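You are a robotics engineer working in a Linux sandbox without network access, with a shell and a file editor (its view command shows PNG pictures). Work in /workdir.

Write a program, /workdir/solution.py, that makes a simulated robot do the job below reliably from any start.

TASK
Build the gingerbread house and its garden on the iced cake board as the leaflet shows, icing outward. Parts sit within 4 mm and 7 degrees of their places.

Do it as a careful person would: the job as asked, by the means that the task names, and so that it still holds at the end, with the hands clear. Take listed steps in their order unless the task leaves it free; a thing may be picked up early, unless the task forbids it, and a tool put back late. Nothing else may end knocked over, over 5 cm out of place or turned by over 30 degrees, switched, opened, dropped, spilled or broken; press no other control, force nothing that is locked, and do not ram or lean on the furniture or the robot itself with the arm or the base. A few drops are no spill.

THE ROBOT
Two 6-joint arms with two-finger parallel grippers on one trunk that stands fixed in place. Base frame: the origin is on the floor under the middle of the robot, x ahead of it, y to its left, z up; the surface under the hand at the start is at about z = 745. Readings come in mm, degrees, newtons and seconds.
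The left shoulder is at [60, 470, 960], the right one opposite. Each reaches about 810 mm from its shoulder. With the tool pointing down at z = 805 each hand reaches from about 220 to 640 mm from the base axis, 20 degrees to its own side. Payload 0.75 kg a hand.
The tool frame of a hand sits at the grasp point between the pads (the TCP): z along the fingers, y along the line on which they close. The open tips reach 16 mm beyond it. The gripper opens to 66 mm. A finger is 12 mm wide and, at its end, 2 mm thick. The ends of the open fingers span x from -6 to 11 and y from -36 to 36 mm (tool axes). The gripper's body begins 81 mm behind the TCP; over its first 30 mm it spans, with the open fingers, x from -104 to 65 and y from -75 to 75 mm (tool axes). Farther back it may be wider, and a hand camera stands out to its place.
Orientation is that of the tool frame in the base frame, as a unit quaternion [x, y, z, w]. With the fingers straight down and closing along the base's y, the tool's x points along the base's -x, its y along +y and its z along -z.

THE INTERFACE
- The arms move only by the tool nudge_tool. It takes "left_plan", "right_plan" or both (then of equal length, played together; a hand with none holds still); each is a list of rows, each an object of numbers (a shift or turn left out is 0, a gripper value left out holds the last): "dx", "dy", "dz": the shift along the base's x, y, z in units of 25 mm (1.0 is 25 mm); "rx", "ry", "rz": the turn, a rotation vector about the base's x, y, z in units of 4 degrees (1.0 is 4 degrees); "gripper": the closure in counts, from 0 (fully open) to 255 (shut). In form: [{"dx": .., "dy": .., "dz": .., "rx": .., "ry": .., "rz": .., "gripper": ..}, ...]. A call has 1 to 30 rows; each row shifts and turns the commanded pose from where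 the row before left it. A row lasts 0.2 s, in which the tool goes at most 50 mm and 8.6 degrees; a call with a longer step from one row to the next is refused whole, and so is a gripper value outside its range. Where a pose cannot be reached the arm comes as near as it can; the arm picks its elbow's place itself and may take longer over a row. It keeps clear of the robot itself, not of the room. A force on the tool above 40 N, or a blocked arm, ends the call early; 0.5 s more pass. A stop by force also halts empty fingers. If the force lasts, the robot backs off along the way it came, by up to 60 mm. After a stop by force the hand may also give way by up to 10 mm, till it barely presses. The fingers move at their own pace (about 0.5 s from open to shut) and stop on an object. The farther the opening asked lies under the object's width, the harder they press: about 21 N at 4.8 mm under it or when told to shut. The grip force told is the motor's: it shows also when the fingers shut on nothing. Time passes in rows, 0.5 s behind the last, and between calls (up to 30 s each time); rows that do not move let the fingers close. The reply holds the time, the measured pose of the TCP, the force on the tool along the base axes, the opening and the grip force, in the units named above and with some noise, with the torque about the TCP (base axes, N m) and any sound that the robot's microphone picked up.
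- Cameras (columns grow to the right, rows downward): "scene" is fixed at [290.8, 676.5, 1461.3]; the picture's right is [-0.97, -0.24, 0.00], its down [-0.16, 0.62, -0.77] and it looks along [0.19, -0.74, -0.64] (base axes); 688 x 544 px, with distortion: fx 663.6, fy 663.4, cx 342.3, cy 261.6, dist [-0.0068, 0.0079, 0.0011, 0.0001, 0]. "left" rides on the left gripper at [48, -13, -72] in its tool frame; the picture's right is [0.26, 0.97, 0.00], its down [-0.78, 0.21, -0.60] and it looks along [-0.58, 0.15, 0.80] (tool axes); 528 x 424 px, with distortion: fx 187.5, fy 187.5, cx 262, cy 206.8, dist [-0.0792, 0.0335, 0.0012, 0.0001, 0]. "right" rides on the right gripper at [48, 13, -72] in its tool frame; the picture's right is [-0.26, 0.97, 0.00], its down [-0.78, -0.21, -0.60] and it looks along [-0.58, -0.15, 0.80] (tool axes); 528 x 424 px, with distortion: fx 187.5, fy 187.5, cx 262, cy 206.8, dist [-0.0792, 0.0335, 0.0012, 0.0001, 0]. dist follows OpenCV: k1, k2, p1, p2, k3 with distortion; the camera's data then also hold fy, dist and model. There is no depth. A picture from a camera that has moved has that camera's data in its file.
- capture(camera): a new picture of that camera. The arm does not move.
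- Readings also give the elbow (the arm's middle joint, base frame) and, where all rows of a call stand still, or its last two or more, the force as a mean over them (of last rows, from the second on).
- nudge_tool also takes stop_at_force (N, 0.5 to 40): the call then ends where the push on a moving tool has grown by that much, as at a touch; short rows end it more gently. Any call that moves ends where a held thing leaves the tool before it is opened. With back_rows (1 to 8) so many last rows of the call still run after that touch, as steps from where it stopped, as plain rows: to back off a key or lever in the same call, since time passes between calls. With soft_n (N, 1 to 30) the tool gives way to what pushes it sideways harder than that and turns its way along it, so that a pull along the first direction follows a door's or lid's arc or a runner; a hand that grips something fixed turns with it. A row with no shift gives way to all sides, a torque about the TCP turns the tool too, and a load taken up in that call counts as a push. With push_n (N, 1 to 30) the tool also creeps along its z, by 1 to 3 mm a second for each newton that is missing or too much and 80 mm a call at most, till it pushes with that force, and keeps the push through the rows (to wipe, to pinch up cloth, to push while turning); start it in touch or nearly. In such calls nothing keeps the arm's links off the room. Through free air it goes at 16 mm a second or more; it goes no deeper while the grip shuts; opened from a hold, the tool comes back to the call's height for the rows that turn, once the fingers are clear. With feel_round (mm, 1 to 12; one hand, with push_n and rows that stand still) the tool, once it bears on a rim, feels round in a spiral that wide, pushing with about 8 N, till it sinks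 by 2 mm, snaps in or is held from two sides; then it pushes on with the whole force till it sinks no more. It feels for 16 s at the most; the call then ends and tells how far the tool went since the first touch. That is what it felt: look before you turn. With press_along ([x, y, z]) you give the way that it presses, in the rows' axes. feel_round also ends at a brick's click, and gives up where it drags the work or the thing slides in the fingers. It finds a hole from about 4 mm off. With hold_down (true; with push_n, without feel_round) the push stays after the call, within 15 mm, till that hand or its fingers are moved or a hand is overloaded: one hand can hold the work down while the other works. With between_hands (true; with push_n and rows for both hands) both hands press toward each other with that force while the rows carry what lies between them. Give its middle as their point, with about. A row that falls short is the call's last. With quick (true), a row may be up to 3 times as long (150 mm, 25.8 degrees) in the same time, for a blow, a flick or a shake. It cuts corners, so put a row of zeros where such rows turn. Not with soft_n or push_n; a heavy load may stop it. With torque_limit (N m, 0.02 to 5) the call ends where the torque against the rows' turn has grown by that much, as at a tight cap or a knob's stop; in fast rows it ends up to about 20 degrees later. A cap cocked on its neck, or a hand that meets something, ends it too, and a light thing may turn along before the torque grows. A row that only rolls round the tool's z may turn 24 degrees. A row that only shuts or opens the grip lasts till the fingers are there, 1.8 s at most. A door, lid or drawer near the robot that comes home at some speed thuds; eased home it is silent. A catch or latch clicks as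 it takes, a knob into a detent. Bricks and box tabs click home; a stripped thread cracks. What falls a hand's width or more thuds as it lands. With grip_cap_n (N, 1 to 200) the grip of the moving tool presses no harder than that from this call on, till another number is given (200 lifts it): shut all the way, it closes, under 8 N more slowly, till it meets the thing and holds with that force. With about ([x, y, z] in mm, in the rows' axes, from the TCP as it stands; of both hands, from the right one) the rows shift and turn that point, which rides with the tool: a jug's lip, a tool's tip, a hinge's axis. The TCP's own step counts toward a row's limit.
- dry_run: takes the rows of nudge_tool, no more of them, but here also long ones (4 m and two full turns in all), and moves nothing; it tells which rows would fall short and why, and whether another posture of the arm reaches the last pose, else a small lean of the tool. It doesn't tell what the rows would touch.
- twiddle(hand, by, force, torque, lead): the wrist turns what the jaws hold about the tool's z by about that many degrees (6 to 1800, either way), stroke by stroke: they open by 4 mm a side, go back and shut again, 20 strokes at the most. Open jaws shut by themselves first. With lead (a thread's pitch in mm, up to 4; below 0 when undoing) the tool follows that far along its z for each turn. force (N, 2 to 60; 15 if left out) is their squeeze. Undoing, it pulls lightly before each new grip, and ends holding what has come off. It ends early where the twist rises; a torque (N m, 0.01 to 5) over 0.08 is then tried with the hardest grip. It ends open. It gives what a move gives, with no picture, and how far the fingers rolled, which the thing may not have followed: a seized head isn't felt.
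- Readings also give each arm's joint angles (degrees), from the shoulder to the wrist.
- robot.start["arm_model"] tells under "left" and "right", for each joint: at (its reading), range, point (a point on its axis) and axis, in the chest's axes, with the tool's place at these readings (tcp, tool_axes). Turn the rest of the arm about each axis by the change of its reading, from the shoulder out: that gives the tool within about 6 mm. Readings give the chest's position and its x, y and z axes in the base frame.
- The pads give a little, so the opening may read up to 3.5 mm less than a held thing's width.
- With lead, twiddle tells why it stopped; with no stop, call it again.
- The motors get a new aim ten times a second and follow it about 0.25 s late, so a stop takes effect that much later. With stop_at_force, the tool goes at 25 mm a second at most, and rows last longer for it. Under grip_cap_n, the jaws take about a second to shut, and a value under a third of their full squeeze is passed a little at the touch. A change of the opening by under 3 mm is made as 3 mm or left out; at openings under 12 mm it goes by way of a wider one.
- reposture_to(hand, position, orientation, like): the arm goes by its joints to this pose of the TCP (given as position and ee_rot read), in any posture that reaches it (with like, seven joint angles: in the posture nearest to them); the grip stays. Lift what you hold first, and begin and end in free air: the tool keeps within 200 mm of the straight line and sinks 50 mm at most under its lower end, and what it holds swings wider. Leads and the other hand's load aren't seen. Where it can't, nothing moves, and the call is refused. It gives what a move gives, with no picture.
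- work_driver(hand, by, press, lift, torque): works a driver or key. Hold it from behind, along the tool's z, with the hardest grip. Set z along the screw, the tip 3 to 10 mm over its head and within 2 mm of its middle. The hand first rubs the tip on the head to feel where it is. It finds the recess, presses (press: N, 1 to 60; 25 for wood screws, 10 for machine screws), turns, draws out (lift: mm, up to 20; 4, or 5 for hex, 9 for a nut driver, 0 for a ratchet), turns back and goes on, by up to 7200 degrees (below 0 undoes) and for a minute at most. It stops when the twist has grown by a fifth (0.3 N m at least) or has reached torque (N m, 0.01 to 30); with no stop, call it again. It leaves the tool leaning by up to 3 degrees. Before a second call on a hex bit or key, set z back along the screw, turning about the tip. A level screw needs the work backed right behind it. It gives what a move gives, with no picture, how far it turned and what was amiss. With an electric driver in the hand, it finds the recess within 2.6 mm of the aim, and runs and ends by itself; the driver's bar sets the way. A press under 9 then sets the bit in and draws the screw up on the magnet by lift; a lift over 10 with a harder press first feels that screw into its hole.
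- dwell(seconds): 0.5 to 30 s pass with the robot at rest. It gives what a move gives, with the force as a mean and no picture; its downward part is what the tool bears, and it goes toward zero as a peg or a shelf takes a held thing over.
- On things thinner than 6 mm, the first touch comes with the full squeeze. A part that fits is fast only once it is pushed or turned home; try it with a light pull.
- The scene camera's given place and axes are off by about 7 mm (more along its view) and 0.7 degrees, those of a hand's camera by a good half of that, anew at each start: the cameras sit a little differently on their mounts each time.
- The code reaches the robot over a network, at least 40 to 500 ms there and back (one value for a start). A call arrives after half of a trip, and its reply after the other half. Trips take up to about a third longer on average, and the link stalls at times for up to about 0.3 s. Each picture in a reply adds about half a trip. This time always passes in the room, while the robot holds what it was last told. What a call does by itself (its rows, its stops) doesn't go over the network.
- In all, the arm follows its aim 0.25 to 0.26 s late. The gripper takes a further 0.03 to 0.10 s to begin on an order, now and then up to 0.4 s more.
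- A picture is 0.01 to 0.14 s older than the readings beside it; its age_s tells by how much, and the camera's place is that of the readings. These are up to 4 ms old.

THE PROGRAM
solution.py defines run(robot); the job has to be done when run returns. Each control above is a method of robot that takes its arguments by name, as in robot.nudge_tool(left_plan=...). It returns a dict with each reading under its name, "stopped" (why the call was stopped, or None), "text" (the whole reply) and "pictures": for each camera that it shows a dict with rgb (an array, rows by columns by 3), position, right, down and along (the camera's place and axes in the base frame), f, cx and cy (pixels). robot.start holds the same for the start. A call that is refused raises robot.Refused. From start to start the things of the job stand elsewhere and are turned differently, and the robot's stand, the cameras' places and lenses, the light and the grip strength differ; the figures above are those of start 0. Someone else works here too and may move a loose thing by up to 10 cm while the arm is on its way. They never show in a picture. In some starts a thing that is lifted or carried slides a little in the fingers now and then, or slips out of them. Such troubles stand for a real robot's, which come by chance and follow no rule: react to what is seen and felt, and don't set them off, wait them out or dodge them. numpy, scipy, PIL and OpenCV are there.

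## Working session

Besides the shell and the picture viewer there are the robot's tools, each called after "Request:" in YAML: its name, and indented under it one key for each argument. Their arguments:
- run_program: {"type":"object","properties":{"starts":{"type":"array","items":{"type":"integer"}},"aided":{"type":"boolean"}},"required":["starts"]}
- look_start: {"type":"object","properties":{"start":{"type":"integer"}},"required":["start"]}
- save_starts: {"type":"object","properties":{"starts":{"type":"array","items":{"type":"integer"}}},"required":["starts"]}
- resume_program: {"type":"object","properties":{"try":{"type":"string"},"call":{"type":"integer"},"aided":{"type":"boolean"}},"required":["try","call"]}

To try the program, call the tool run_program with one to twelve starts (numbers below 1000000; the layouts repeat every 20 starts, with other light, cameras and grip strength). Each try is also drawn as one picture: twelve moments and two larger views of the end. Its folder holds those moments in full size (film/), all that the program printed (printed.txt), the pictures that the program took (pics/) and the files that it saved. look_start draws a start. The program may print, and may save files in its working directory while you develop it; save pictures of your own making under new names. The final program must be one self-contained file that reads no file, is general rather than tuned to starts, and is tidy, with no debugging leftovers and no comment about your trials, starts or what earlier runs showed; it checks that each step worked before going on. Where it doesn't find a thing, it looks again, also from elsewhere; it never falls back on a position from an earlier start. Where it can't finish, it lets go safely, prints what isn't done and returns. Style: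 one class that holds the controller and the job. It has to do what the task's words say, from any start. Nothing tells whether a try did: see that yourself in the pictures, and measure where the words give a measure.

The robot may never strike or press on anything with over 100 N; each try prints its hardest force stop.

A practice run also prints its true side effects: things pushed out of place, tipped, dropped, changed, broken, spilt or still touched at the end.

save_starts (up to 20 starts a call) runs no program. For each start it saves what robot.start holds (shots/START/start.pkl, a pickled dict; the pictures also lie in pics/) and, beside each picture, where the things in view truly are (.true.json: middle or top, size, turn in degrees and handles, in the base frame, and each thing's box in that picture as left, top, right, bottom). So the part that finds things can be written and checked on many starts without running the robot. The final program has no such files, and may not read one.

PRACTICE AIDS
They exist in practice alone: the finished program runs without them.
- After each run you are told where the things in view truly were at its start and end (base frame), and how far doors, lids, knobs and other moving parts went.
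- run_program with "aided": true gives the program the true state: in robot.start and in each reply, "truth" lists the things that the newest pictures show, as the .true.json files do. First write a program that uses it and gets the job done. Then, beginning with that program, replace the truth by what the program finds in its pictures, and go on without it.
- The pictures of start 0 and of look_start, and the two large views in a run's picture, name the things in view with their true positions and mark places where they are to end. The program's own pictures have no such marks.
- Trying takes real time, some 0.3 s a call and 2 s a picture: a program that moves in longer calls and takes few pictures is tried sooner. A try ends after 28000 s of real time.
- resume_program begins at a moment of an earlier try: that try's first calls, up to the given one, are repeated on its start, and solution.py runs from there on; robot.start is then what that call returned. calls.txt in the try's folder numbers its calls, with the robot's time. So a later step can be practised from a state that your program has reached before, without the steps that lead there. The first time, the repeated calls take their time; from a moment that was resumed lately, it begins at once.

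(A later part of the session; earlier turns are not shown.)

```bash
cd /workdir; cat src/d_fit.py; cat src/b_shapes.py
```

```text
# ---------------------------------------------------------------- fitting shapes to pictures
# A body is a frame with a shape. The scene lists all that may hide it: records of a shape, its pose and its colour.

def tone(rgb):
    """Redness, blueness and brightness, as logarithms."""
    log = np.log(rgb + 10)
    return np.stack([log[..., 0] - log[..., 1], log[..., 2] - log[..., 1], log.mean(-1)], -1)


def unlike(tones, colour):
    """How many deviations the tones lie from a colour."""
    if colour == "stripes":
        return np.minimum(unlike(tones, "red"), unlike(tones, "white"))
    knots, bright = COLOURS[colour].T, tones[..., 2]
    red, red_spread, blue, blue_spread = (np.interp(bright, knots[0], values).astype(np.float32) for values in knots[1:])
    beyond = np.maximum(np.maximum(knots[0, 0] - bright, bright - knots[0, -1]) + 0.1, 0)
    return np.sqrt(((tones[..., 0] - red) / red_spread) ** 2 + ((tones[..., 1] - blue) / blue_spread) ** 2 + (beyond / 0.14) ** 2)


def likeness(view, colour, blur=0):
    """A map of how well each pixel has the colour, from 0 to 1."""
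    if (colour, blur) not in view.maps:
        view.maps[colour, blur] = (cv2.GaussianBlur(likeness(view, colour), (0, 0), blur) if blur
                                   else np.clip((3.8 - unlike(view.tones, colour)) / 1.6, 0, 1).astype(np.float32))
    return view.maps[colour, blur]


def first_hit(view, scene, d):
    """Depth and index of the thing that each ray from the camera meets first."""
    depths = np.full((len(scene) + 1, len(d)), 1e9)
    for row, thing in zip(depths, scene):
        row[:] = cast(thing.form, apply(inv(thing.T), view.T[:3, 3]), d @ thing.T[:3, :3])
    return depths.min(0), depths.argmin(0)


def visible_edges(view, body, scene, spacing=3.5):
    """Points on the body's outline that the view should show against another colour."""
    T = world(body)
    eye = apply(inv(T), view.T[:3, 3])
    rows, colours = outline(body.form, eye)
    length = np.linalg.norm(rows[:, 1] - rows[:, 0], axis=1)
    points, which, share = dotted(rows[:, 0], rows[:, 1], 0.8)
    along = unit(rows[:, 1] - rows[:, 0])[which]
    uv = project(view, apply(T, points))
    tangent = project(view, apply(T, points + along * 0.1)) - uv
    scale = np.linalg.norm(tangent, axis=1) * 10
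    run = np.cumsum(np.where(inside(view, uv, 4), scale * (length / np.bincount(which))[which], 0))
    corner = np.minimum(share, 1 - share) * length[which] * scale
    keep = np.flatnonzero((np.diff(run // spacing, prepend=0) > 0) & ((corner > 1.2) | (length[which] < 6)))
    points, uv, which, along = points[keep], uv[keep], which[keep], along[keep]
    out = np.cross(along, points - eye)
    out = unit(out * np.sign(np.sum(out * rows[which, 2], 1))[:, None])
    normal = unit(tangent[keep])[:, ::-1] * [1, -1]
    normal *= np.sign(np.sum(normal * (project(view, apply(T, points + out * 0.1)) - uv), 1))[:, None]
    colours, reach = colours[which], np.linalg.norm(points - eye, axis=1)
    keep = cast(body.form, eye, unit(points + out * 0.15 - eye)) > reach - 2.5
    others = [thing for thing in scene if thing.body is not body]
    if others and keep.any():
        depth, hit = first_hit(view, others, rays(view, np.concatenate([uv + 3 * normal, uv - 2.5 * normal])))
        behind = np.array([thing.colour for thing in others] + [""])[hit[:len(uv)]]
        keep &= (depth[:len(uv)] > reach - 3) & (depth[len(uv):] > reach - 3)
        keep &= (behind != colours) | (depth[:len(uv)] < reach + 1) & (colours != body.colour)
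    return Record(body=body, points=points[keep], uv=uv[keep], normal=normal[keep], colours=colours[keep])


def measure_edges(view, edges, reach):
    """Looks along each outline point's normal for the step out of its colour."""
    steps = np.arange(-2 * reach - 4, 2 * reach + 5) / 2
    path = edges.uv[:, None] + steps[:, None] * edges.normal[:, None]
    aside = edges.normal[:, None, ::-1] * [0.8, -0.8]
    profile = (lookup(view.rgb, path + aside) + lookup(view.rgb, path - aside)) / 2
    tones = tone(profile)
    slope = np.linalg.norm(profile[:, 2:] - profile[:, :-2], axis=2)
    off = np.zeros(tones.shape[:2], np.float32)
    for colour in np.unique(edges.colours):
        off[edges.colours == colour] = unlike(tones[edges.colours == colour], colour)
    inner, outer = off[:, 1:-7], off[:, 7:-1]
    contrast = np.linalg.norm((tones[:, 7:-1] - tones[:, 1:-7]) * np.float32([2, 2, 1]), axis=2)
    before, peak, after = slope[:, 2:-4], slope[:, 3:-3], slope[:, 4:-2]
    parted = np.clip((outer - inner + 0.3) / 1.2, 0.4 * np.isin(edges.colours, ("white", "stripes"))[:, None], 1)
    merit = (np.clip((4.6 - inner) / 1.5, 0, 1) * parted * np.clip((contrast - 0.07) / 0.2, 0, 1)
             * (peak >= before) * (peak > after) * inside(view, path[:, 4:-4]))
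    strength = np.sqrt(peak / np.maximum((peak * (merit > 0)).max(1, keepdims=True), 1e-6))
    best = np.argmax(merit * strength * np.exp(-np.square(steps[4:-4] / reach)), 1)
    rows = np.arange(len(best))
    b, p, a = before[rows, best], peak[rows, best], after[rows, best]
    shift = steps[4:-4][best] + 0.25 * (a - b) / np.maximum(2 * p - a - b, 1e-6)
    edges.merit, edges.dark = merit[rows, best], tones[:, len(steps) // 2 + np.array([-3, 3]), 2].max(1) < 3.55
    edges.found = edges.uv + np.where(edges.merit > 0, shift, 0)[:, None] * edges.normal
    return edges


def misses(view, edges):
    """How far each found edge lies from the outline (pixels), and how the outline moves as the body is nudged."""
    p = edges.points
    uv = np.split(project(view, apply(world(edges.body), np.concatenate([p, p + X * 0.05, p + Y * 0.05, p + Z * 0.05]))), 4)
    gradient = np.stack([np.sum((moved - uv[0]) * edges.normal, 1) * 20 for moved in uv[1:]], 1)
    return np.sum((edges.found - uv[0]) * edges.normal, 1), np.c_[gradient, np.cross(p, gradient)]


def edge_equations(view, edges, tolerance):
    """Robust normal equations for the body's nudge; all its edges may be seen a little too far out or in."""
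    miss, J = misses(view, edges)
    J = lifted(J, 1)
    weight = edges.merit / (1 + (miss / tolerance) ** 2) ** 2 / (1.2 * tolerance) ** 2
    H, g = J.T @ (J * weight[:, None]), J.T @ (miss * weight)
    share = H[:6, 6] / (H[6, 6] + 1 / 0.2 ** 2)
    return H[:6, :6] - np.outer(share, H[6, :6]), g[:6] - share * g[6]


def fit(belief, view, bodies, scene, reaches=(8, 4, 2.5), blurs=()):
    """Corrects the belief so that the bodies' outlines lie on the view's edges; gives the edges of each body."""
    view.T = world(view.frame)
    total = search(belief, view, bodies, scene(), blurs) if blurs else np.zeros(len(belief.P))
    groups = []
    for reach in reaches:
        things = scene()
        groups = [visible_edges(view, body, things, 3.5 if reach < 5 else 5) for body in bodies]
        groups = [measure_edges(view, edges, reach) for edges in groups if len(edges.uv) > 2]
        if not groups:
            return []
        J = np.concatenate([relative_sensitivity(belief, edges.body, view.frame) for edges in groups])
        PJ = belief.P @ J.T
        S = J @ PJ + np.diag(np.tile(six(0.12, 0.08) ** 2, len(groups)))
        for share in (0.8, 0.5, 0.35, 0.3):
            H, g = zip(*[edge_equations(view, edges, max(reach * share, 0.8)) for edges in groups])
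            H = block_diag(*H)
            gain = np.linalg.solve((H @ S + np.eye(len(S))).T, PJ.T).T
            step = gain @ (np.concatenate(g) + H @ J @ total) - total
            shift_belief(belief, step)
            total += step
            view.T = world(view.frame)
    belief.P = belief.P - gain @ H @ PJ.T
    belief.P = (belief.P + belief.P.T) / 2
    for edges in groups:
        edges.good = (edges.merit > 0.2) & (np.abs(misses(view, edges)[0]) < 1.3)
    return groups


def support(groups, body=None):
    """How many outline points were found where the fit has them, and how many were looked for outside deep shadow."""
    good = np.concatenate([edges.good[edges.good | ~edges.dark] for edges in groups if body is None or edges.body is body] + [[]])
    return int(good.sum()), len(good)


def agreement(view, edges, steps, blur):
    """For each trial nudge of a body: how well its outline then parts its colours from the rest."""
    p = edges.points @ Rotation.from_rotvec(steps[:, 3:]).as_matrix().transpose(0, 2, 1) + steps[:, None, :3]
    uv = project(view, apply(world(edges.body), p.reshape(-1, 3))).reshape(len(steps), -1, 2)
    total = np.zeros(len(steps))
    for colour in np.unique(edges.colours):
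        pick = edges.colours == colour
        image, step = likeness(view, colour, blur), edges.normal[pick] * (blur + 0.7)
        total += np.sum((lookup(image, uv[:, pick] - step) - lookup(image, uv[:, pick] + step)) * inside(view, uv[:, pick]), 1)
    return total


def search(belief, view, bodies, scene, blurs, count=400):
    """Shifts the belief, within its doubt, to where the bodies' colours fit best, by ever narrower random trials."""
    groups = [edges for edges in (visible_edges(view, body, scene, 9) for body in bodies) if len(edges.uv)]
    if not groups:
        return np.zeros(len(belief.P))
    J = np.concatenate([relative_sensitivity(belief, edges.body, view.frame) for edges in groups])
    scale = np.tile([1, 1, 1, 60, 60, 60], len(groups))[:, None]
    values, vectors = np.linalg.eigh(J * scale @ belief.P @ (J * scale).T)
    wide = values >= min(0.5, values[-1])
    modes = belief.P @ (J * scale).T @ (vectors[:, wide] / np.sqrt(values[wide]))
    rng, n = np.random.default_rng(0), wide.sum()
    best, spread = np.zeros((1, n)), np.eye(n)
    for blur in blurs:
        trials = np.r_[best, best[rng.integers(len(best), size=count)] + rng.standard_normal((count, n)) @ np.linalg.cholesky(spread).T]
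        steps = np.split(trials @ (J @ modes).T, len(groups), 1)
        score = sum(agreement(view, edges, step, blur) for edges, step in zip(groups, steps)) - 0.1 * np.sum(trials ** 2, 1)
        best = trials[np.argsort(-score)[:12]]
        spread = 0.2 * spread + 0.25 * np.atleast_2d(np.cov(best.T))
    shift_belief(belief, modes @ best[0])
    view.T = world(view.frame)
    return modes @ best[0]


# ---------------------------------------------------------------- shapes
# A shape is made of slabs (extruded outlines), rods (capsules), hulls (convex solids) and lines (drawn edges).

def loop_edges(loops):
    return np.concatenate(loops), np.concatenate([np.roll(loop, -1, 0) for loop in loops])


def wound(loop, sense):
    loop = np.array(loop, float)
    a, b = loop_edges([loop])
    return loop if sense * np.sum(a[:, 0] * b[:, 1] - a[:, 1] * b[:, 0]) > 0 else loop[::-1]


def lifted(points, z):
    return np.c_[points, np.full(len(points), z)]


def dotted(a, b, spacing):
    """Points along segments: the segment of each, and how far along it lies."""
    counts = np.maximum(np.ceil(np.linalg.norm(b - a, axis=1) / spacing), 1).astype(int)
    which = np.repeat(np.arange(len(a)), counts)
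    share = (np.arange(len(which)) - np.repeat(np.cumsum(counts) - counts, counts) + 0.5) / counts[which]
    return a[which] + (b - a)[which] * share[:, None], which, share


def slab(outline, low, high, colour, holes=(), T=np.eye(4), side=None):
    """An outline in the xy plane of T, extruded from low to high; side is the colour of its rim."""
    loops = [wound(outline, 1)] + [wound(hole, -1) for hole in holes]
    a, b = loop_edges(loops)
    starts = np.cumsum([0] + [len(loop) for loop in loops])
    before = np.concatenate([s + np.roll(np.arange(len(loop)), 1) for s, loop in zip(starts, loops)])
    rim = np.r_[a, dotted(a, b, 5)[0]]
    return Record(a=a, b=b, before=before, normal=lifted(unit(b - a)[:, ::-1] * [1, -1], 0), low=low, high=high,
                  box=(np.r_[a.min(0), low], np.r_[a.max(0), high]), T=T, Ti=inv(T), colour=colour, side=side or colour,
                  balls=lifted(apply(T, np.r_[lifted(rim, low), lifted(rim, high)]), 0))


def rod(a, b, radius, colour, ends=True):
    a, b = np.array([a, b], float)
    return Record(a=a, b=b, radius=radius, colour=colour, ends=ends,
                  balls=lifted(np.linspace(a, b, 2 + int(np.linalg.norm(b - a) / max(radius, 4))), radius))


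def hull(corners, spacing=6, colour=None):
    corners = np.array(corners, float)
    body = ConvexHull(corners)
    faces = body.equations
    first, k = np.nonzero(np.arange(len(faces))[:, None] < body.neighbors)
    sides = np.stack([faces[first], faces[body.neighbors[first, k]]])
    a, b = corners[body.simplices[first, k - 1]], corners[body.simplices[first, k - 2]]
    crease = np.sum(sides[0, :, :3] * sides[1, :, :3], 1) < 0.97
    return Record(faces=np.unique(faces.round(4), axis=0), a=a, b=b, sides=sides, colour=colour, box=(corners.min(0), corners.max(0)),
                  balls=lifted(np.r_[corners[body.vertices], dotted(a[crease], b[crease], spacing)[0]], 0))


def lathe(profile, colour, n=14):
    """A convex solid turned about z from pairs of radius and height."""
    return hull(np.concatenate([lifted(circle(0, 0, radius * 1.015, n), z) for radius, z in profile]), 12, colour)


def block(x0, x1, y0, y1, z0, z1, spacing=8):
    return hull(list(itertools.product((x0, x1), (y0, y1), (z0, z1))), spacing)


def line(points, out, colour):
    """An open edge with the colour on one side; out points to the other."""
    points = np.array(points, float)
    return Record(rows=np.stack([points[:-1], points[1:], np.broadcast_to(out, points[1:].shape)], 1), facing=None, colour=colour)


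def mark(outline, level, colour, T=np.eye(4)):
    """A patch of colour on the face of a slab at that level."""
    a, b = loop_edges([wound(outline, 1)])
    out = lifted(unit(b - a)[:, ::-1] * [1, -1], 0) @ T[:3, :3].T
    return Record(rows=np.stack([apply(T, lifted(a, level)), apply(T, lifted(b, level)), out], 1),
                  facing=T[:3, 2] * (1 if level >= 0 else -1), colour=colour)


def shape(slabs=(), rods=(), hulls=(), lines=()):
    balls = np.concatenate([piece.balls for piece in (*slabs, *rods, *hulls)] or [np.zeros((1, 4))])
    box = np.array([(balls[:, :3] - balls[:, 3:]).min(0), (balls[:, :3] + balls[:, 3:]).max(0)])
    return Record(slabs=slabs, rods=rods, hulls=hulls, lines=lines, balls=balls, box=box, middle=box.mean(0),
                  radius=np.max(np.linalg.norm(balls[:, :3] - box.mean(0), axis=1) + balls[:, 3]),
                  rod_a=np.array([r.a for r in rods]), rod_b=np.array([r.b for r in rods]),
                  rod_radius=np.array([r.radius for r in rods]))


def rectangle(x0, x1, y0, y1):
    return [(x0, y0), (x1, y0), (x1, y1), (x0, y1)]


def circle(x, y, radius, n=12):
    angles = np.arange(n) * 2 * np.pi / n
    return np.c_[x + radius * np.cos(angles), y + radius * np.sin(angles)]


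def mirrored(half):
    """A symmetric outline from its right half."""
    return list(half) + [(-x, y) for x, y in reversed(half) if x != 0]


def in_outline(s, p):
    x, y = p[:, :1], p[:, 1:2]
    dy = s.b[:, 1] - s.a[:, 1]
    crossing = s.a[:, 0] + (y - s.a[:, 1]) * (s.b[:, 0] - s.a[:, 0]) / np.where(dy == 0, 1e-9, dy)
    return np.sum(((s.a[:, 1] > y) != (s.b[:, 1] > y)) & (x < crossing), 1) % 2 == 1


def box_span(box, origin, d):
    d = np.where(np.abs(d) < 1e-9, 1e-9, d)
    t0, t1 = (box[0] - origin) / d, (box[1] - origin) / d
    return np.maximum(np.minimum(t0, t1).max(1), 0), np.maximum(t0, t1).min(1)


def box_distance(box, points):
    return np.linalg.norm(np.maximum(np.maximum(box[0] - points, points - box[1]), 0), axis=-1)


def cast_slab(s, origin, d):
    origin, d = apply(s.Ti, origin), d @ s.T[:3, :3]
    depth = np.full(len(d), np.inf)
    near, far = box_span(s.box, origin, d)
    hit = np.flatnonzero(near < far)
    if len(hit):
        d, near, far = d[hit], near[hit], far[hit]
        edge, gap = s.b - s.a, s.a - origin[:2]
        det = d[:, :1] * edge[:, 1] - d[:, 1:2] * edge[:, 0]
        det = np.where(np.abs(det) < 1e-12, 1e-12, det)
        t = (gap[:, 0] * edge[:, 1] - gap[:, 1] * edge[:, 0]) / det
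        share = (gap[:, 0] * d[:, 1:2] - gap[:, 1] * d[:, :1]) / det
        t = np.where((share >= 0) & (share <= 1) & (t >= near[:, None] - 1e-6) & (t <= far[:, None]), t, np.inf).min(1)
        depth[hit] = np.where(in_outline(s, origin + d * (near + 1e-6)[:, None]), near, t)
    return depth


def cast_hull(h, origin, d):
    rate = d @ h.faces[:, :3].T
    t = -(h.faces[:, :3] @ origin + h.faces[:, 3]) / np.where(rate == 0, 1e-12, rate)
    near, far = np.where(rate < 0, t, -np.inf).max(1), np.where(rate < 0, np.inf, t).min(1)
    return np.where((near < far) & (near > 0), near, np.inf)


def cast(form, origin, d):
    """How far unit rays from origin go before they meet the shape, all in its own axes."""
    depth = np.full(len(d), np.inf)
    near, far = box_span(form.box, origin, d)
    hit = np.flatnonzero(near < far)
    if not len(hit):
        return depth
    d = d[hit]
    found = [cast_slab(s, origin, d) for s in form.slabs] + [cast_hull(h, origin, d) for h in form.hulls]
    if form.rods:
        a, e = form.rod_a - origin, form.rod_b - form.rod_a
        da, de = d @ a.T, d @ e.T
        aa, ae, ee = np.sum(a * a, 1), np.sum(a * e, 1), np.sum(e * e, 1)
        share = np.clip((da * de - ae) / np.maximum(ee - de * de, 1e-9), 0, 1)
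        t = da + share * de
        room = form.rod_radius ** 2 - (aa + 2 * share * ae + share ** 2 * ee - t * t)
        found.append(np.where((room > 0) & (t > 0), t - np.sqrt(np.abs(room)), np.inf).min(1))
    depth[hit] = np.min(found, 0) if found else np.inf
    return depth


def segment_distance(p, a, b):
    """Distances of points (rows) to segments (columns)."""
    e = b - a
    ee = np.maximum(np.sum(e * e, 1), 1e-9)
    along = p @ e.T - np.sum(a * e, 1)
    share = np.clip(along / ee, 0, 1)
    square = np.sum(p * p, 1)[:, None] - 2 * p @ a.T + np.sum(a * a, 1) - 2 * share * along + share ** 2 * ee
    return np.sqrt(np.maximum(square, 0))


def distance(form, points):
    """Distances of points to the shape, negative inside."""
    found = []
    for s in form.slabs:
        p = apply(s.Ti, points)
        across = segment_distance(p[:, :2], s.a, s.b).min(1) * np.where(in_outline(s, p), -1, 1)
        along = np.maximum(s.low - p[:, 2], p[:, 2] - s.high)
        found.append(np.hypot(np.maximum(across, 0), np.maximum(along, 0)) + np.minimum(np.maximum(across, along), 0))
    for h in form.hulls:
        depth = (points @ h.faces[:, :3].T + h.faces[:, 3]).max(1)
        found.append(np.where(depth > 0, np.maximum(depth, box_distance(h.box, points)), depth))
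    if form.rods:
        found.append((segment_distance(points, form.rod_a, form.rod_b) - form.rod_radius).min(1))
    return np.min(found, 0)


def room_between(form, other, T, enough):
    """The gap between two shapes, the other at pose T in the first one's axes, as far as it is less than enough."""
    least = enough
    for a, b, to_a in ((form, other, T), (other, form, inv(T))):
        points = apply(to_a, b.balls[:, :3])
        near = box_distance(a.box, points) - b.balls[:, 3] < max(least, 0.1)
        if near.any():
            least = min(least, np.min(distance(a, points[near]) - b.balls[near, 3]))
    return least


def outline(form, eye):
    """The shape's outlines as seen from eye: rows of segment start, end and outward direction, and their colours."""
    rows, colours = [np.zeros((0, 3, 3))], [np.zeros(0, str)]

    def add(more, colour):
        rows.append(more)
        colours.append(np.broadcast_to(colour, len(more)))

    def add_rim(s, a, b, out, colour):
        add(np.stack([apply(s.T, a), apply(s.T, b), out @ s.T[:3, :3].T], 1), colour)

    for s in form.slabs:
        e = apply(s.Ti, eye)
        front = np.sum((e[:2] - s.a) * s.normal[:, :2], 1) > 0
        for level, up in ((s.low, -1), (s.high, 1)):
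            face = (e[2] - level) * up > 0
            rim = front != face
            add_rim(s, lifted(s.a[rim], level), lifted(s.b[rim], level), s.normal[rim] + up * Z, s.colour if face else s.side)
            if face and s.side != s.colour:
                add_rim(s, lifted(s.a[front], level), lifted(s.b[front], level), s.normal[front] - up * Z, s.colour)
        turn = (front != front[s.before]) & (np.cross(s.normal[s.before], s.normal)[:, 2] > 0)
        add_rim(s, lifted(s.a[turn], s.low), lifted(s.a[turn], s.high), (s.normal + s.normal[s.before])[turn], s.side)
    for h in form.hulls:
        front = h.sides @ np.r_[eye, 1] > 0
        rim = (front[0] != front[1]) & bool(h.colour)
        add(np.stack([h.a[rim], h.b[rim], h.sides[:, rim, :3].sum(0)], 1), h.colour or "")
    for drawn in form.lines:
        if drawn.facing is None or unit(eye - drawn.rows[0, 0]) @ drawn.facing > 0.2:
            add(drawn.rows, drawn.colour)
    for r in form.rods:
        axis = unit(r.b - r.a + 1e-6)
        angles = np.linspace(0, np.pi, (13 if r.radius > 8 else 7) if r.ends else 2)[:, None]
        ring = []
        for centre, sense in ((r.b, 1), (r.a, -1)):
            sight = eye - centre
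            lean = min(r.radius / np.linalg.norm(sight), 0.9)
            sight = unit(sight)
            side = unit(np.cross(axis, sight))
            spokes = sense * (np.cos(angles) * side + np.sin(angles) * np.cross(sight, side))
            ring.append(np.stack([centre + r.radius * (spokes * np.sqrt(1 - lean ** 2) + sight * lean), spokes], 1))
        ring = np.concatenate(ring)
        pairs = np.stack([ring[:, 0], np.roll(ring[:, 0], -1, 0), ring[:, 1] + np.roll(ring[:, 1], -1, 0)], 1)
        add(pairs if r.ends else pairs[1::2], r.colour)
    return np.concatenate(rows), np.concatenate(colours)
```

```bash
cd /workdir; cat src/f_plan.py; cat hooks.py exp.py lg.sh
```

```text
# ---------------------------------------------------------------- planning
# A grasp is the tool's pose in the part's frame. An option is a grasp by one hand at one pose of the part.

PINCH = np.array([4.3, 0, 11.0])  # the middle of the finger tips' contact, in the tool's frame
PLAY = 9.0  # how much wider than a part the fingers open
HANDOVER_COST, STOPOVER_COST = 2.0, 1.0
EASY = 2.5  # the cost of a grasp that is still at ease


def crowd(solids, floor=TABLE):
    return Record(solids=solids, floor=floor, Ti=np.array([inv(s.T) for s in solids]).reshape(-1, 4, 4),
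                  boxes=np.array([s.form.box for s in solids]).reshape(-1, 2, 3).transpose(1, 0, 2))


def slack(movers, things, enough=4.0):
    """By how much the movers keep more than their margins from the table and the things, up to enough."""
    least = enough
    for mover in movers:
        form = mover.form
        least = min(least, np.min(form.balls[:, :3] @ mover.T[2, :3] - form.balls[:, 3]) + mover.T[2, 3] - things.floor - mover.margin)
        T = things.Ti @ mover.T
        rough = box_distance(things.boxes, T[:, :3, :3] @ form.middle + T[:, :3, 3]) - form.radius - mover.margin
        for k in np.argsort(rough):
            if least < -12 or rough[k] >= least:
                break
            least = room_between(things.solids[k].form, form, T[k], least + mover.margin) - mover.margin
    return least


def strain(arm, tools):
    """What it costs an arm to take tool poses: nothing at ease, and infinitely much out of reach."""
    spare = leeway(inverse(arm.hand, tools) - arm.errors[:6]) / DEG
    cost = np.sum(np.square(np.maximum(1 - spare / [10, 8, 22, 25, 22, 12], 0)) * [1, 1, 2.5, 1, 2, 1], -1)
    return np.where(spare.min(-1) > 0, cost, np.inf)


def grasp_set(kind, touch, across, along, width, depth, cost):
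    """Grasps that touch there, close across and point along; each has a width, a depth to back out of and a cost."""
    G, ones = poses(touch, across, along) @ pose(-PINCH), np.ones(len(along))
    lever = G[:, :3, :3] @ PINCH + G[:, :3, 3] - kind.centre
    return Record(G=G, width=width * ones, depth=depth * ones, lever=lever, cost=cost + np.linalg.norm(lever, axis=1) / 120)


def chosen(grasps, keep):
    return Record(**{name: values[keep] for name, values in vars(grasps).items()})


def gathered(kind, options):
    """The grasps of some options, each at its option's cost."""
    G, width, depth, cost = (np.array([getattr(o, name) for o in options]) for name in ("G", "width", "depth", "cost"))
    return grasp_set(kind, G[:, :3, :3] @ PINCH + G[:, :3, 3], G[:, :3, 1], G[:, :3, 2], width, depth, cost)


def signs(rng, count):
    return rng.choice((-1.0, 1.0), (count, 1))


def face_grasps(kind, rng, count):
    def within(x, z):
        return distance(kind.form, grasps.G[:, :3, :3] @ (x, 0, z) + grasps.G[:, :3, 3]) < -1

    along = unit(rng.normal(size=(12 * count, 3)) * [1, 0, 1])
    grasps = grasp_set(kind, rng.uniform(*kind.form.box, along.shape) * [1, 0, 1], signs(rng, len(along)) * Y, along, kind.width, 0, 0)
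    grasps = chosen(grasps, within(4, 15) & ~within(4, -40))
    grasps = chosen(grasps, np.flatnonzero(within(-0.5, 14) & within(9, 14) & within(4, 7))[:count])
    x, _, z = np.einsum("gpi,gij->jgp", kind.form.balls[:, :3] - grasps.G[:, None, :3, 3], grasps.G[:, :3, :3])
    grasps.depth = np.minimum(17 - np.where(np.abs(x - 4) < 10 - 0.2 * z, z, 5).min(1), 55)
    grasps.cost += 0.12 * sum(~within(x, z) for z in (-5, 0, 5) for x in (0.2 * z - 4, 12 - 0.2 * z)) + grasps.depth / 100
    return grasps


def sample_grasps(kind, rng, count=2500):
    """Random grasps of a kind of part."""
    if kind.form.slabs:
        return face_grasps(kind, rng, count)
    across = unit(rng.normal(size=(count, 3)) * [1, 1, 0.55 if kind.form is LOLLIPOP else 0])
    side = unit(np.cross(across, Z))
    if kind.form is STICK:
        lean = rng.uniform(-1, 1, (count, 1))
        along = side * np.cos(lean) + Z * np.sin(lean)
        return grasp_set(kind, rng.uniform(-45, 45, (count, 1)) * Z - along * 1.5, across, along, kind.width, 6 / np.cos(lean[:, 0]) + 8, 0)
    lean = rng.uniform(-1, 1, (count, 1)) * (2.5 if kind.form is LOLLIPOP else 1.6)
    along = side * np.sin(lean) + np.cross(side, across) * -np.cos(lean)
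    grasps = grasp_set(kind, kind.centre + along * 0.5, across, along, kind.width, 16, np.square(across[:, 2]) * 2)
    stem = PINCH - grasps.G[:, None, 2, :3] * np.arange(12, 54, 5)[:, None]
    stem[..., 1] = np.abs(stem[..., 1]) - kind.width / 2
    return chosen(grasps, (distance(FINGERS[1], stem.reshape(-1, 3)).reshape(count, -1).min(1) > 4.5) & (np.abs(across[:, 2]) < 0.78))


def symmetries(kind):
    """The turns of a part that leave it as it is."""
    if kind.form.slabs:
        return np.array([flat(0, 0, angle, 0) for angle in ((0,) if kind.colour == "ginger" else (0, np.pi))])
    spins = np.array([flat(0, 0, angle, 0) for angle in np.arange(30) * 12 * DEG])
    return np.r_[spins, spins @ pose(R=rot(X * np.pi))] if kind.form is STICK else spins


def backed(tool, by):
    return shifted(tool, -tool[..., :3, 2] * np.asarray(by)[..., None])


def make_offer(arm, kind, grasps, T, way, rise):
    """The costs for an arm of the grasps on a part at each of the poses T, from which it is to rise along way."""
    tools = T[:, None] @ grasps.G
    cost = np.max([strain(arm, t) for t in (tools, shifted(tools, way * rise), backed(tools, grasps.depth + 14))], 0)
    torque = np.linalg.norm(np.cross(grasps.lever @ T[:, :3, :3].transpose(0, 2, 1), way), axis=-1)
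    cost = cost + grasps.cost + 0.8 * (1 + tools[..., 2, 2]) + torque / 70
    lowest = np.min([tools[..., 2, :] @ (x, y, z, 1) for x, z in ((0, 15), (9, 15)) for y in (-13, 13)]
                    + [tools[..., 2, :] @ (x, y, -81, 1) for x in (-24, 24) for y in (-75, 75)], 0)
    cost = np.where(lowest > TABLE + 1, cost, np.inf)
    return Record(arm=arm, kind=kind, grasps=grasps, T=T, way=way, rise=rise, tools=tools, cost=cost, checked={})


def clearance_cost(offer, turn, g, things):
    """What the nearness of other things adds to the cost of an option."""
    if (turn, g) not in offer.checked:
        hand, grasps, tool = offer.arm.hand, offer.grasps, offer.tools[turn, g]
        wide, back = grasps.width[g] + PLAY, grasps.depth[g] + 14
        least = 4.0
        for T, gap in ((tool, wide), (backed(tool, back), wide), (backed(tool, back / 2), wide),
                       (shifted(tool, offer.way * offer.rise), grasps.width[g]), (shifted(tool, offer.way * offer.rise / 2), grasps.width[g])):
            least = slack(hand_solids(hand, T, gap) + arm_solids(hand, inverse(hand, T))[:1], things, least)
            if least < 0:
                break
        if least >= 0:
            least = min(least, room_between(PALMS[hand], offer.kind.form, inv(grasps.G[g]), 10) - 6)
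        offer.checked[turn, g] = np.square(1 - least / 4) * 1.2 if least >= 0 else np.inf
    return offer.checked[turn, g]


def option(offer, turn, g, cost):
    grasps = offer.grasps
    return Record(hand=offer.arm.hand, G=grasps.G[g], width=grasps.width[g], depth=grasps.depth[g], T=offer.T[turn],
                  way=offer.way, rise=offer.rise, cost=cost)


def families(cost, tools, lever):
    """The usable options in families of like grasps, the cheapest first; of each family, ever dearer members."""
    turn, g = np.nonzero(np.isfinite(cost))
    order = np.argsort(cost[turn, g])
    turn, g = turn[order], g[order]
    traits = np.c_[tools[turn, g, :3, 2] * 2.6, tools[turn, g, :3, 1] * 0.8, lever[g] / 45].round().astype(int)
    _, first, family = np.unique((traits + 8) @ 16 ** np.arange(9), return_index=True, return_inverse=True)
    for k in np.argsort(first):
        members = np.flatnonzero(family == k)
        members = members[np.unique(np.geomspace(1, len(members), 9).astype(int)) - 1]
        yield list(zip(turn[members], g[members]))


def free_options(offer, things, wanted=40, tried=120):
    """A varied choice of an offer's options that touch nothing, cheapest first."""
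    found = []
    for family in itertools.islice(families(offer.cost, offer.tools, offer.grasps.lever), tried):
        for turn, g in family:
            if np.isfinite(clearance_cost(offer, turn, g, things)):
                found.append(option(offer, turn, g, offer.cost[turn, g] + clearance_cost(offer, turn, g, things)))
                break
        if len(found) == wanted:
            break
    return sorted(found, key=lambda o: o.cost)


def direct_options(take, give, things, limit=np.inf):
    """The cheapest pair of options found that take and give a part with one grasp, or None."""
    cost, best = take.cost + give.cost, None
    for family in itertools.islice(families(cost, give.tools, give.grasps.lever), 100):
        for turn, g in family:
            if cost[turn, g] < limit - 0.1 and np.isfinite(clearance_cost(take, 0, g, things)):
                total = cost[turn, g] + clearance_cost(take, 0, g, things) + clearance_cost(give, turn, g, things)
                if total < limit:
                    limit, best = total, [option(take, 0, g, 0), option(give, turn, g, total)]
    return best


def cost_of(plan):
    return plan[-1].cost if plan else np.inf


def cheapest(plans):
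    return min(plans, key=cost_of, default=None)


def resting_poses(kind, board, front, things, rng, keep_off=(), count=500):
    """Poses in which a sweet may lie clear of all things, on the board or on the table behind its front."""
    found, standing = [], crowd([s for s in things.solids if s.form is not BOARD], -np.inf)
    for x, y, yaw in rng.uniform((front + 20, -420, -np.pi), (600, 330, np.pi), (count, 3)):
        T = flat(x, y, yaw) @ lying_poses(kind.form)[0]
        if slack([solid(kind.form, T, margin=25)], crowd(keep_off, -np.inf)) < 0:
            continue
        if np.all(np.abs(apply(inv(board) @ T, kind.form.balls[:, :3])[:, :2]) < BOARD.box[1, :2] - 12):
            T = shifted(T, Z * (BOARD_TOP - TABLE))
            if slack([solid(kind.form, T, margin=15)], standing) > 0 and distance(BEADS, apply(inv(board) @ T, kind.form.balls[:, :3])).min() > 8:
                found.append(T)
        elif slack([solid(kind.form, T, margin=20)], crowd(things.solids, -np.inf)) > 0:
            found.append(T)
    return found


def handle_grasps(form, rng, count=600):
    """The handle by which a thing is slid, and grasps of it: the board's long pairs of beads, or the lip at a rack's end."""
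    lean, side, along = rng.uniform(-1, 1, (count, 1)), signs(rng, count), rng.uniform(-20, 20, (count, 1))
    if form is BOARD:
        handle, across, lengthwise = kind(BEADS, "pink", 21, (0, 0, 0), ()), X, Y
        touch = side * X * 46 + (32 + along) * Y + (4.5 * np.cos(lean) + 4.7 * np.abs(np.sin(lean))) * Z
    else:
        handle, across, lengthwise, lean = kind(form, "wood", 11, (0, 0, 0), ()), Y, X, lean * 0.6
        touch = side * Y * (form.box[1, 1] - 6.9) + along * X + (form.box[1, 2] + 0.5) * Z
    return handle, grasp_set(handle, touch, signs(rng, count) * across, np.sin(lean) * lengthwise - np.cos(lean) * Z, handle.width, 14, 0)


def lane(form, start, goal):
    """The room that a thing sweeps as it slides."""
    return [solid(form, between(start, goal, share)) for share in (0, 0.25, 0.5, 0.75, 1)]


def hands_fit(first, second):
    """Whether the second hand can take a part that the first one holds, and the first one can leave it then."""
    tips = [apply(o.G, PINCH) for o in (first, second)]
    if first.G[:3, 2] @ second.G[:3, 2] > 0.6 or np.linalg.norm(tips[0] - tips[1]) < 16:
        return False
    for still, mover in ((first, second), (second, first)):
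        things = crowd(hand_solids(still.hand, still.G, still.width + PLAY), -np.inf)
        for back in (0, mover.depth + 14):
            movers = hand_solids(mover.hand, backed(mover.G, back), mover.width + PLAY)
            if slack(movers[2:], things, 15) < 15 or slack(movers[:2], things, 5) < 5:
                return False
    return True


def meeting_pose(arms, first, second, things, rng, count=3000):
    """A pose of the part in free air at which both hands have their grasps with ease, or None."""
    T = np.tile(np.eye(4), (count, 1, 1))
    T[:, :3, :3] = Rotation.random(count, random_state=rng).as_matrix()
    T[:, :3, 3] = rng.uniform((320, -90, 930), (450, 90, 1040), (count, 3)) - T[:, :3, :3] @ apply(second.G, PINCH)
    cost = 0
    for o in (first, second):
        cost = cost + strain(arms[o.hand], T @ o.G) + strain(arms[o.hand], backed(T @ o.G, o.depth + 45)) + (1 + (T @ o.G)[:, 2, 2]) ** 2
    for k in np.argsort(cost)[:12]:
        if np.isfinite(cost[k]):
            hands = [hand_solids(o.hand, T[k] @ o.G, 66) for o in (first, second)]
            limbs = [arm_solids(o.hand, inverse(o.hand, T[k] @ o.G)) for o in (first, second)]
            if min(slack(sum(hands + limbs, []), things, 25), slack(limbs[0], crowd(limbs[1] + hands[1]), 25),
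                   slack(limbs[1], crowd(hands[0]), 25)) >= 25:
                return T[k]
    return None


def relay_options(arms, kind, takes, gives, things, rng):
    """The cheapest chain of options found that passes a part from hand to hand, once or twice, or None."""
    def link(first, second):
        if hands_fit(first, second):
            return meeting_pose(arms, first, second, things, rng)
        return None

    pairs = sorted(itertools.product(takes, gives), key=lambda p: p[0].cost + p[1].cost + HANDOVER_COST * (p[0].hand == p[1].hand))
    grasps, tried = sample_grasps(kind, rng, 400), 0
    for first, last in pairs:
        chain_ = [first, last]
        if first.hand == last.hand:
            tried += 1
            if tried > 8:
                continue
            other = HANDS[first.hand == "left"]
            facing = np.maximum(grasps.G[:, :3, 2] @ first.G[:3, 2], grasps.G[:, :3, 2] @ last.G[:3, 2])
            middles = (Record(hand=other, G=grasps.G[g], width=grasps.width[g], depth=grasps.depth[g])
                       for g in np.argsort(grasps.cost + 3 * np.maximum(facing, -0.1))[:40])
            chain_.insert(1, next((m for m in middles if hands_fit(first, m) and hands_fit(m, last)
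                                   and room_between(PALMS[other], kind.form, inv(m.G), 10) > 6), None))
            if chain_[1] is None:
                continue
        meetings = [link(a, b) for a, b in zip(chain_, chain_[1:])]
        if all(T is not None for T in meetings):
            chain_ = [first] + [Record(**vars(o), meeting=T) for o, T in zip(chain_[1:], meetings)]
            chain_[-1].cost += first.cost + HANDOVER_COST * len(meetings)
            return chain_
    return None


# ======== development hooks (never in the final file)
import pickle, time, traceback
np.set_printoptions(precision=1,suppress=True,linewidth=190)
LOG=open('log.txt','w'); VIEWS=[]; CLOCK=[0.0]; DEPTH=[0,0]
def log(*a): print('%6.1f'%CLOCK[0]+' '*DEPTH[0],*a,file=LOG,flush=True)
class Spy:
    def __init__(s,r): s.r=r; s.start=r.start; s.Refused=r.Refused; s.n=0; s.truth=r.start.get('truth')
    def __getattr__(s,name):
        def call(**k):
            o=getattr(s.r,name)(**k); s.n+=1; CLOCK[0]=o.get('time_s',CLOCK[0]); s.truth=o.get('truth')
            if o.get('stopped'): log('STOPPED',o['stopped'])
            for l in o['text'].split('\n'):
                if not l.startswith(('time_s','left','right','chest','taken')): log('TEXT',l[:300])
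            s.last=o if 'time_s' in o else getattr(s,'last',None)
            return o
        return call
def brief(x):
    if isinstance(x,Record): return getattr(x,'name',None) or getattr(x,'hand','?')
    if isinstance(x,list): return '['+','.join(brief(y) for y in x[:3])+']'
    if isinstance(x,np.ndarray): return str(x[:3,3]) if x.shape==(4,4) else ''
    return '%.3g'%x if isinstance(x,float) else str(x)[:12]
def trace(name):
    f=getattr(Builder,name)
    def g(self,*a,**k):
        log(f'#{self.robot.n}',name,*[brief(x) for x in a]); DEPTH[0]+=1; t=time.process_time()
        try: return f(self,*a,**k)
        finally:
            DEPTH[0]-=1
            if time.process_time()-t>3 and name not in('put','pick','hand_over'): log('(%s took %.1fs cpu)'%(name,time.process_time()-t))
    setattr(Builder,name,g)
_glide=Builder.glide
def glide(self,arm,T,*a,**k):
    d=apart(world(arm.tool),T)[0]; n=self.robot.n; _glide(self,arm,T,*a,**k); W=world(arm.tool)
    log('glide %s %.1f n%d miss'%(arm.hand[0],d,self.robot.n-n),W[:3,3]-T[:3,3],'%.1fdeg'%(apart(W,T)[1]/DEG),'F',np.round(self.reply[arm.hand+'_contact_force']),'gap',arm.gap); DEPTH[1]=0
def glide_(self,*a,**k): DEPTH[1]=1; glide(self,*a,**k)
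Builder.glide=glide_
_inch=Builder.inch
def inch(self,arm,T,*a,**k):
    _inch(self,arm,T,*a,**k); W=world(arm.tool)
    if not DEPTH[1]: log('inch',arm.hand[0],W[:3,3],'miss',W[:3,3]-T[:3,3],'F',np.round(self.reply[arm.hand+'_contact_force']),'gap',arm.gap)
Builder.inch=inch
_gap=Builder.set_gap
def set_gap(self,arm,gap,cap=200): _gap(self,arm,gap,cap); log('gap',arm.hand[0],gap,'->',arm.gap,'grip',self.reply[arm.hand+'_grasp_force'])
Builder.set_gap=set_gap
NV=[0]
def keep_view(self,view):
    cam=next((h for h,a in self.arms.items() if a.camera is view.frame),'scene')
    d=dict(jpg=cv2.imencode('.png',view.rgb.astype('uint8'))[1],K=view.K,dist=view.dist,T=view.T,cam=cam,truth=self.robot.truth,call=self.robot.n,
        bodies=[(b.name,world(b)) for b in self.bodies if b.known],arms={h:(world(a.tool),a.gap,true_angles(a,a.q)) for h,a in self.arms.items()})
    with open('views.pkl','ab') as f: pickle.dump(d,f)
    NV[0]+=1; return 'V%d %s'%(NV[0]-1,cam[0])
def true_off(self,b):
    t=self.robot.truth or []; B=[x for x in t if x['name']=='iced cake board']; c=apply(world(b),b.form.middle)
    t=[x for x in t if b.name.split()[0][:4] in x['name'] and np.linalg.norm(x['centre']-c)<22]
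    if not(t and B): return ''
    B=flat(*B[0]['centre'][:2],B[0]['yaw']*DEG,758)@b.goal; m=b.form.middle
    return 'ERR %s'%(apply(inv(world(self.board)@b.goal),c)-apply(inv(B),t[0]['centre']))
_examine=Builder.examine
def examine(self,view,bodies,*a,**k):
    before=[inv(world(view.frame))@world(b) for b in bodies]; r=_examine(self,view,bodies,*a,**k); s=[]
    for b,T,v in zip(bodies,before,r):
        if b.sighting[1]>=10: s.append('%s %d/%d%s %.1f'%(b.name[:9],*b.sighting,'' if v else '!',np.linalg.norm(apply(inv(view.T)@world(b),b.form.middle)-apply(T,b.form.middle))))
    log(keep_view(self,view),'; '.join(s))
    b=bodies[0] if bodies else None
    if getattr(b,'goal',None) is not None:
        e=offset(b.goal,inv(world(self.board))@world(b)); log('   off place',e[:3],e[3:]/DEG,'doubt %.1f'%doubt(self.belief,b,self.board,b.kind.keys),true_off(self,b))
    return r
Builder.examine=examine
_put=Builder.put
def put(self,part,option,*a,**k):
    part.goal=option.seat
    try: return _put(self,part,option,*a,**k)
    finally: part.goal=None
Builder.put=put
def show_plan(p):
    if p: log('PLAN',' '.join('held' if o is None else '%s@%s tilt %.0f depth %.0f'%(o.hand[0],apply(o.G,PINCH).round(),np.arccos(-(getattr(o,'T',np.eye(4))@o.G)[2,2])/DEG,o.depth) for o in p),'cost %.1f'%p[-1].cost,'' if p[-1].place is not None else 'stopover at %s'%p[-1].T[:3,3])
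_carry=Builder.carry_out
def carry_out(self,part,p): show_plan(p); return _carry(self,part,p)
Builder.carry_out=carry_out
_init=Setback.__init__
def _sb(self,*a): _init(self,*a); log('SETBACK',*a)
Setback.__init__=_sb
for n in 'plan pick hand_over put set_down watch travel retire fetch slide working_pose rack_pose inspect overlook'.split():
    if hasattr(Builder,n): trace(n)
def _consts():
    C={}
    for k,v in list(globals().items()):
        if k.isupper() and isinstance(v,Record): C[k]=v
    for k,v in KINDS.items(): C['K'+k]=v; C.setdefault('F'+k,v.form)
    for k,P in STEPS:
        for i,p in enumerate(P): C['P%s%d'%(k,i)]=p
    for k,v in FINGERS.items(): C['FI%s'%k]=v
    return C
def dump_state(b,path):
    ids={}
    for k,v in _consts().items(): ids.setdefault(id(v),k)
    class P(pickle.Pickler):
        def persistent_id(s,o): return ids.get(id(o))
    d={k:v for k,v in vars(b).items() if k not in('robot','reply')}
    lens={h:a.lens for h,a in b.arms.items()}
    for a in b.arms.values(): a.lens=Record(**{k:v for k,v in vars(a.lens).items() if not(isinstance(v,np.ndarray) and v.size>5000) and k!='maps'},maps={},shape_={k:(v.shape,v.dtype) for k,v in vars(a.lens).items() if isinstance(v,np.ndarray) and v.size>5000})
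    try:
        with open(path,'wb') as f: P(f).dump(d)
    finally:
        for h,a in b.arms.items(): a.lens=lens[h]
def load_state(path):
    C=_consts()
    class U(pickle.Unpickler):
        def persistent_load(s,k): return C[k]
    b=Builder.__new__(Builder); vars(b).update(U(open(path,'rb')).load()); b.robot=Record(n=0,truth=None)
    for a in b.arms.values():
        for k,(s,t) in a.lens.shape_.items(): setattr(a.lens,k,np.zeros(s,t))
    return b
THE=[None]; NSB=[0]
_binit=Builder.__init__
def _bi(self,*a): _binit(self,*a); THE[0]=self
Builder.__init__=_bi
def _sb2(self,*a):
    _init(self,*a); log('SETBACK%d'%NSB[0],*a)
    if THE[0] is not None and NSB[0]<8: dump_state(THE[0],'sb%d.pkl'%NSB[0])
    NSB[0]+=1
Setback.__init__=_sb2
_adv=Builder.advance
def advance(self):
    dump_state(self,'st%04d.pkl'%self.robot.n); return _adv(self)
Builder.advance=advance

_tp=Builder.try_pose
def try_pose(self,view,body,parent,T):
    r=_tp(self,view,body,parent,T); W=world(body)
    if r[0]>=0.5*r[1]>0: log('   try',body.name,W[:2,3].round(),'%.0f'%(yaw_of(W)/DEG),'%d/%d %.1f'%r)
    return r
Builder.try_pose=try_pose
_seek=Builder.seek
def seek(self,view,body,enough):
    r=_seek(self,view,body,enough); W=world(body)
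    if body.known: log('FOUND',body.name,W[:3,3].round(),'%.0f'%(yaw_of(W)/DEG))
    return r
Builder.seek=seek
def run(robot):
    pickle.dump(robot.start,open('start.pkl','wb'))
    b=Builder(Spy(robot))
    import builtins
    said=[]
    globals()['print']=lambda *a,**k: builtins.print(*a,**k) if 'file' in k else (said.append(a[0]),log('PRINT',*a))
    try:
        if 'PRESET' in globals(): PRESET(b)
        b.build()
    except Exception: log(traceback.format_exc()); said.append('CRASH')
    builtins.print(said[-1][:150],'| setbacks',len(said)-1,'calls',b.robot.n,'cpu %.0f'%time.process_time())
#!/bin/bash
# lg.sh run from to : compact log
sed -n $2,$3p /workdir/runs/$1/log.txt | grep -v "travel\|watch\|retire\|TEXT stops" | cut -c1-150 | sed 's/^ *[0-9.]* *//; s/inch \(.\) \[[^]]*\]/i\1/; s/ F \[[^]]*\]//; s/  */ /g; s/\[ /[/g; s/off place/op/; s/ gap [0-9.]*$//' | awk '/^(i[lr]|glide)/{sub(/miss /,""); printf "%s; ", $0; n=1; next} {if(n)print ""; n=0} /^V/{printf "%s ", $0; v=1; next} {print}' 
```

```bash
cd /workdir; ls runs; ls runs/010* runs/012* runs/016_start0 | head -60; cat runs/016_start0/printed.txt | tail -3 | cut -c1-300; tail -5 runs/016_start0/calls.txt | cut -c1-250; cat src/fb_route.py
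```

```text
002_start1
003_start0
004_start0
005_start12
005_start6
005_start9
006_start12
006_start19
006_start6
006_start9
007_start0
007_start14
007_start3
007_start9
008_start0
008_start5
008_start9
009_start9
010_start0
010_start5
010_start9
011_start16
011_start5
011_start9
012_start16
012_start5
012_start9
013_start0
013_start1
013_start14
013_start9
014_start0
014_start1
014_start10
014_start2
014_start3
014_start4
014_start5
014_start6
014_start7
014_start8
015_start0
015_start14
015_start17
015_start2
015_start5
015_start8
016_start0
016_start3
016_start6
016_start9
runs/010_start0:
D.pkl
calls.txt
film
film.png
log.txt
pics
printed.txt
solution.py
views.pkl

runs/010_start5:
D.pkl
calls.txt
film
film.png
log.txt
pics
printed.txt
solution.py

runs/010_start9:
D.pkl
calls.txt
film
film.png
log.txt
pics
printed.txt
solution.py

runs/012_start16:
D.pkl
calls.txt
film
film.png
log.txt
pics
printed.txt
solution.py

runs/012_start5:
D.pkl
calls.txt
film
film.png
log.txt
pics
printed.txt
solution.py

runs/012_start9:
D.pkl
calls.txt
film
film.png
log.txt
pics
printed.txt
solution.py
Not in place: lollipop, lollipop, red gumdrop, yellow gumdrop, green gumdrop. | setbacks 14 calls 2416 cpu 642
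2412 2762.1 s reposture_to
2413 2769.3 s nudge_tool
2414 2772.3 s nudge_tool
2415 2773.1 s reposture_to
2416 2779.3 s nudge_tool
# ---------------------------------------------------------------- routes and viewpoints

# The robot's stand, and the end of the table that belongs to other work.
BOUNDS = [solid(shape(hulls=[block(*box, 400)]), np.eye(4)) for box in ((-200, 185, -700, 700, 0, 845), (200, 900, -1200, -640, 700, 810))]
UNKNOWN = [solid(shape(hulls=[block(*box, 400)]), np.eye(4)) for box in ((240, 900, -640, 520, 700, 885), (690, 950, -450, 400, 700, 1010))]


def carried_solids(arm, q):
    """An arm at readings q with what it holds."""
    q = true_angles(arm, q)
    tool = forward(arm.hand, q) @ arm.tool.T
    held = [solid(arm.held.form, tool @ arm.held.T, arm.held.colour, arm.held)] if arm.held else []
    return held + hand_solids(arm.hand, tool, arm.gap) + arm_solids(arm.hand, q)


def stride(hand, q0, q1):
    """About how far the hand's farthest points go between two sets of joint angles."""
    shift, turn = apart(forward(hand, q0), forward(hand, q1))
    return max(shift + 110 * turn, 130 * np.abs(q1 - q0).max())


def find_route(arm, goal, things, rng, keep=16.0):
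    """Joint angles from where the arm is to the goal, between which it moves freely, or None."""
    def room(q):
        return slack(carried_solids(arm, q), things, 45)

    def free(a, b):
        length, s = stride(arm.hand, nodes[a], nodes[b]) * 1.15, 0.0
        while s < length:
            need = min([keep] + [spare - 1.5 + keep / 72 * way for end, spare in enumerate(ends) for k, way in ((a, s), (b, length - s)) if k == end])
            over = room(nodes[a] + (nodes[b] - nodes[a]) * s / length) - need
            if over < 0:
                return False
            s += over + max(need / 2, 4)
        return True

    nodes = [arm.q, goal]
    ends = [room(q) for q in nodes]
    if ends[1] < -1:
        return None
    for tool in [forward(arm.hand, q) for q in nodes]:
        toward = unit((SHOULDER[arm.hand] - tool[:3, 3]) * [1, 1, 0])
        moves = [Z * 45, Z * 90, Z * 150, Z * 90 + toward * 50, Z * 160 + toward * 90, -tool[:3, 2] * 45, Z * 50 - tool[:3, 2] * 80]
        nodes += [inverse(arm.hand, shifted(tool, move)) for move in moves]
    for _ in range(24):
        q = nodes[0] + (goal - nodes[0]) * rng.uniform(0, 1) + rng.normal(0, 12 * DEG, 6)
        nodes.append(q - rng.uniform(0, 35 * DEG) * np.array([0, 1, -0.4, 0, 0, 0]))
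    nodes = nodes[:2] + [q for q in nodes[2:] if leeway(q).min() > 0 and room(q) > keep]
    lengths = np.array([[stride(arm.hand, a, b) + 40 for a in nodes] for b in nodes])
    cleared = set()
    for _ in range(70):
        before = dijkstra(lengths, indices=1, return_predecessors=True)[1]
        if before[0] < 0:
            break
        path = [0]
        while path[-1] != 1:
            path.append(before[path[-1]])
        for a, b in zip(path, path[1:]):
            if (a, b) not in cleared and not free(a, b):
                lengths[a, b] = lengths[b, a] = np.inf
                break
            cleared.add((a, b))
        else:
            return [nodes[k] for k in path[1:]]
    return None


def viewpoints(arm, target, rng, near=130, far=330, count=1500):
    """Readings at which the arm's camera has the target point in sight, with what each costs, cheapest first."""
    azimuth, rise, roll = rng.uniform((-np.pi, 15 * DEG, -np.pi), (np.pi, 80 * DEG, np.pi), (count, 3)).T
    reach = rng.uniform(near, far, count)
    out = np.c_[np.cos(azimuth) * np.cos(rise), np.sin(azimuth) * np.cos(rise), np.sin(rise)]
    along = unit(rng.normal(0, 0.2, (count, 3)) - out)
    side = unit(np.cross(along, Z))
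    down = np.cross(along, side) * np.cos(roll)[:, None] + side * np.sin(roll)[:, None]
    tools = poses(target + out * reach[:, None], down, along) @ inv(arm.camera.T)
    q = inverse(arm.hand, tools) - arm.errors[:6]
    cost = strain(arm, tools) + reach / 150 + 0.25 * np.abs(q - arm.q) @ [1, 1, 1, 1, 1, 0.7]
    return [(q[k], cost[k]) for k in np.argsort(cost) if np.isfinite(cost[k])]


def in_sight(view, scene, points, margin=2):
    sight = points - view.T[:3, 3]
    return inside(view, project(view, points), margin) & (first_hit(view, scene, unit(sight))[0] > np.linalg.norm(sight, axis=1) - 12)


def clearness(view, scene, points):
    """How well a view shows each of some points, from 0 to 1."""
    return in_sight(view, scene, points, 14) * np.clip(2 - np.linalg.norm(points - view.T[:3, 3], axis=1) / view.K[0, 0] / 1.6, 0, 1)


def foreseen_doubt(belief, view, bodies, scene, f, other, points):
    """The doubt that would be left between two frames after a picture from the view."""
    view.T = world(view.frame)
    groups = [edges for edges in (visible_edges(view, body, scene, 7) for body in bodies) if len(edges.uv) > 2]
    kept = belief.P
    if groups:
        for edges in groups:
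            edges.found, edges.merit = edges.uv, np.ones(len(edges.uv))
        J = np.concatenate([relative_sensitivity(belief, edges.body, view.frame) for edges in groups])
        H, PJ = block_diag(*[edge_equations(view, edges, 1.5)[0] for edges in groups]), belief.P @ J.T
        belief.P = kept - PJ @ np.linalg.solve(H @ J @ PJ + np.eye(len(H)), H) @ PJ.T
    left = doubt(belief, f, other, points)
    belief.P = kept
    return left
```

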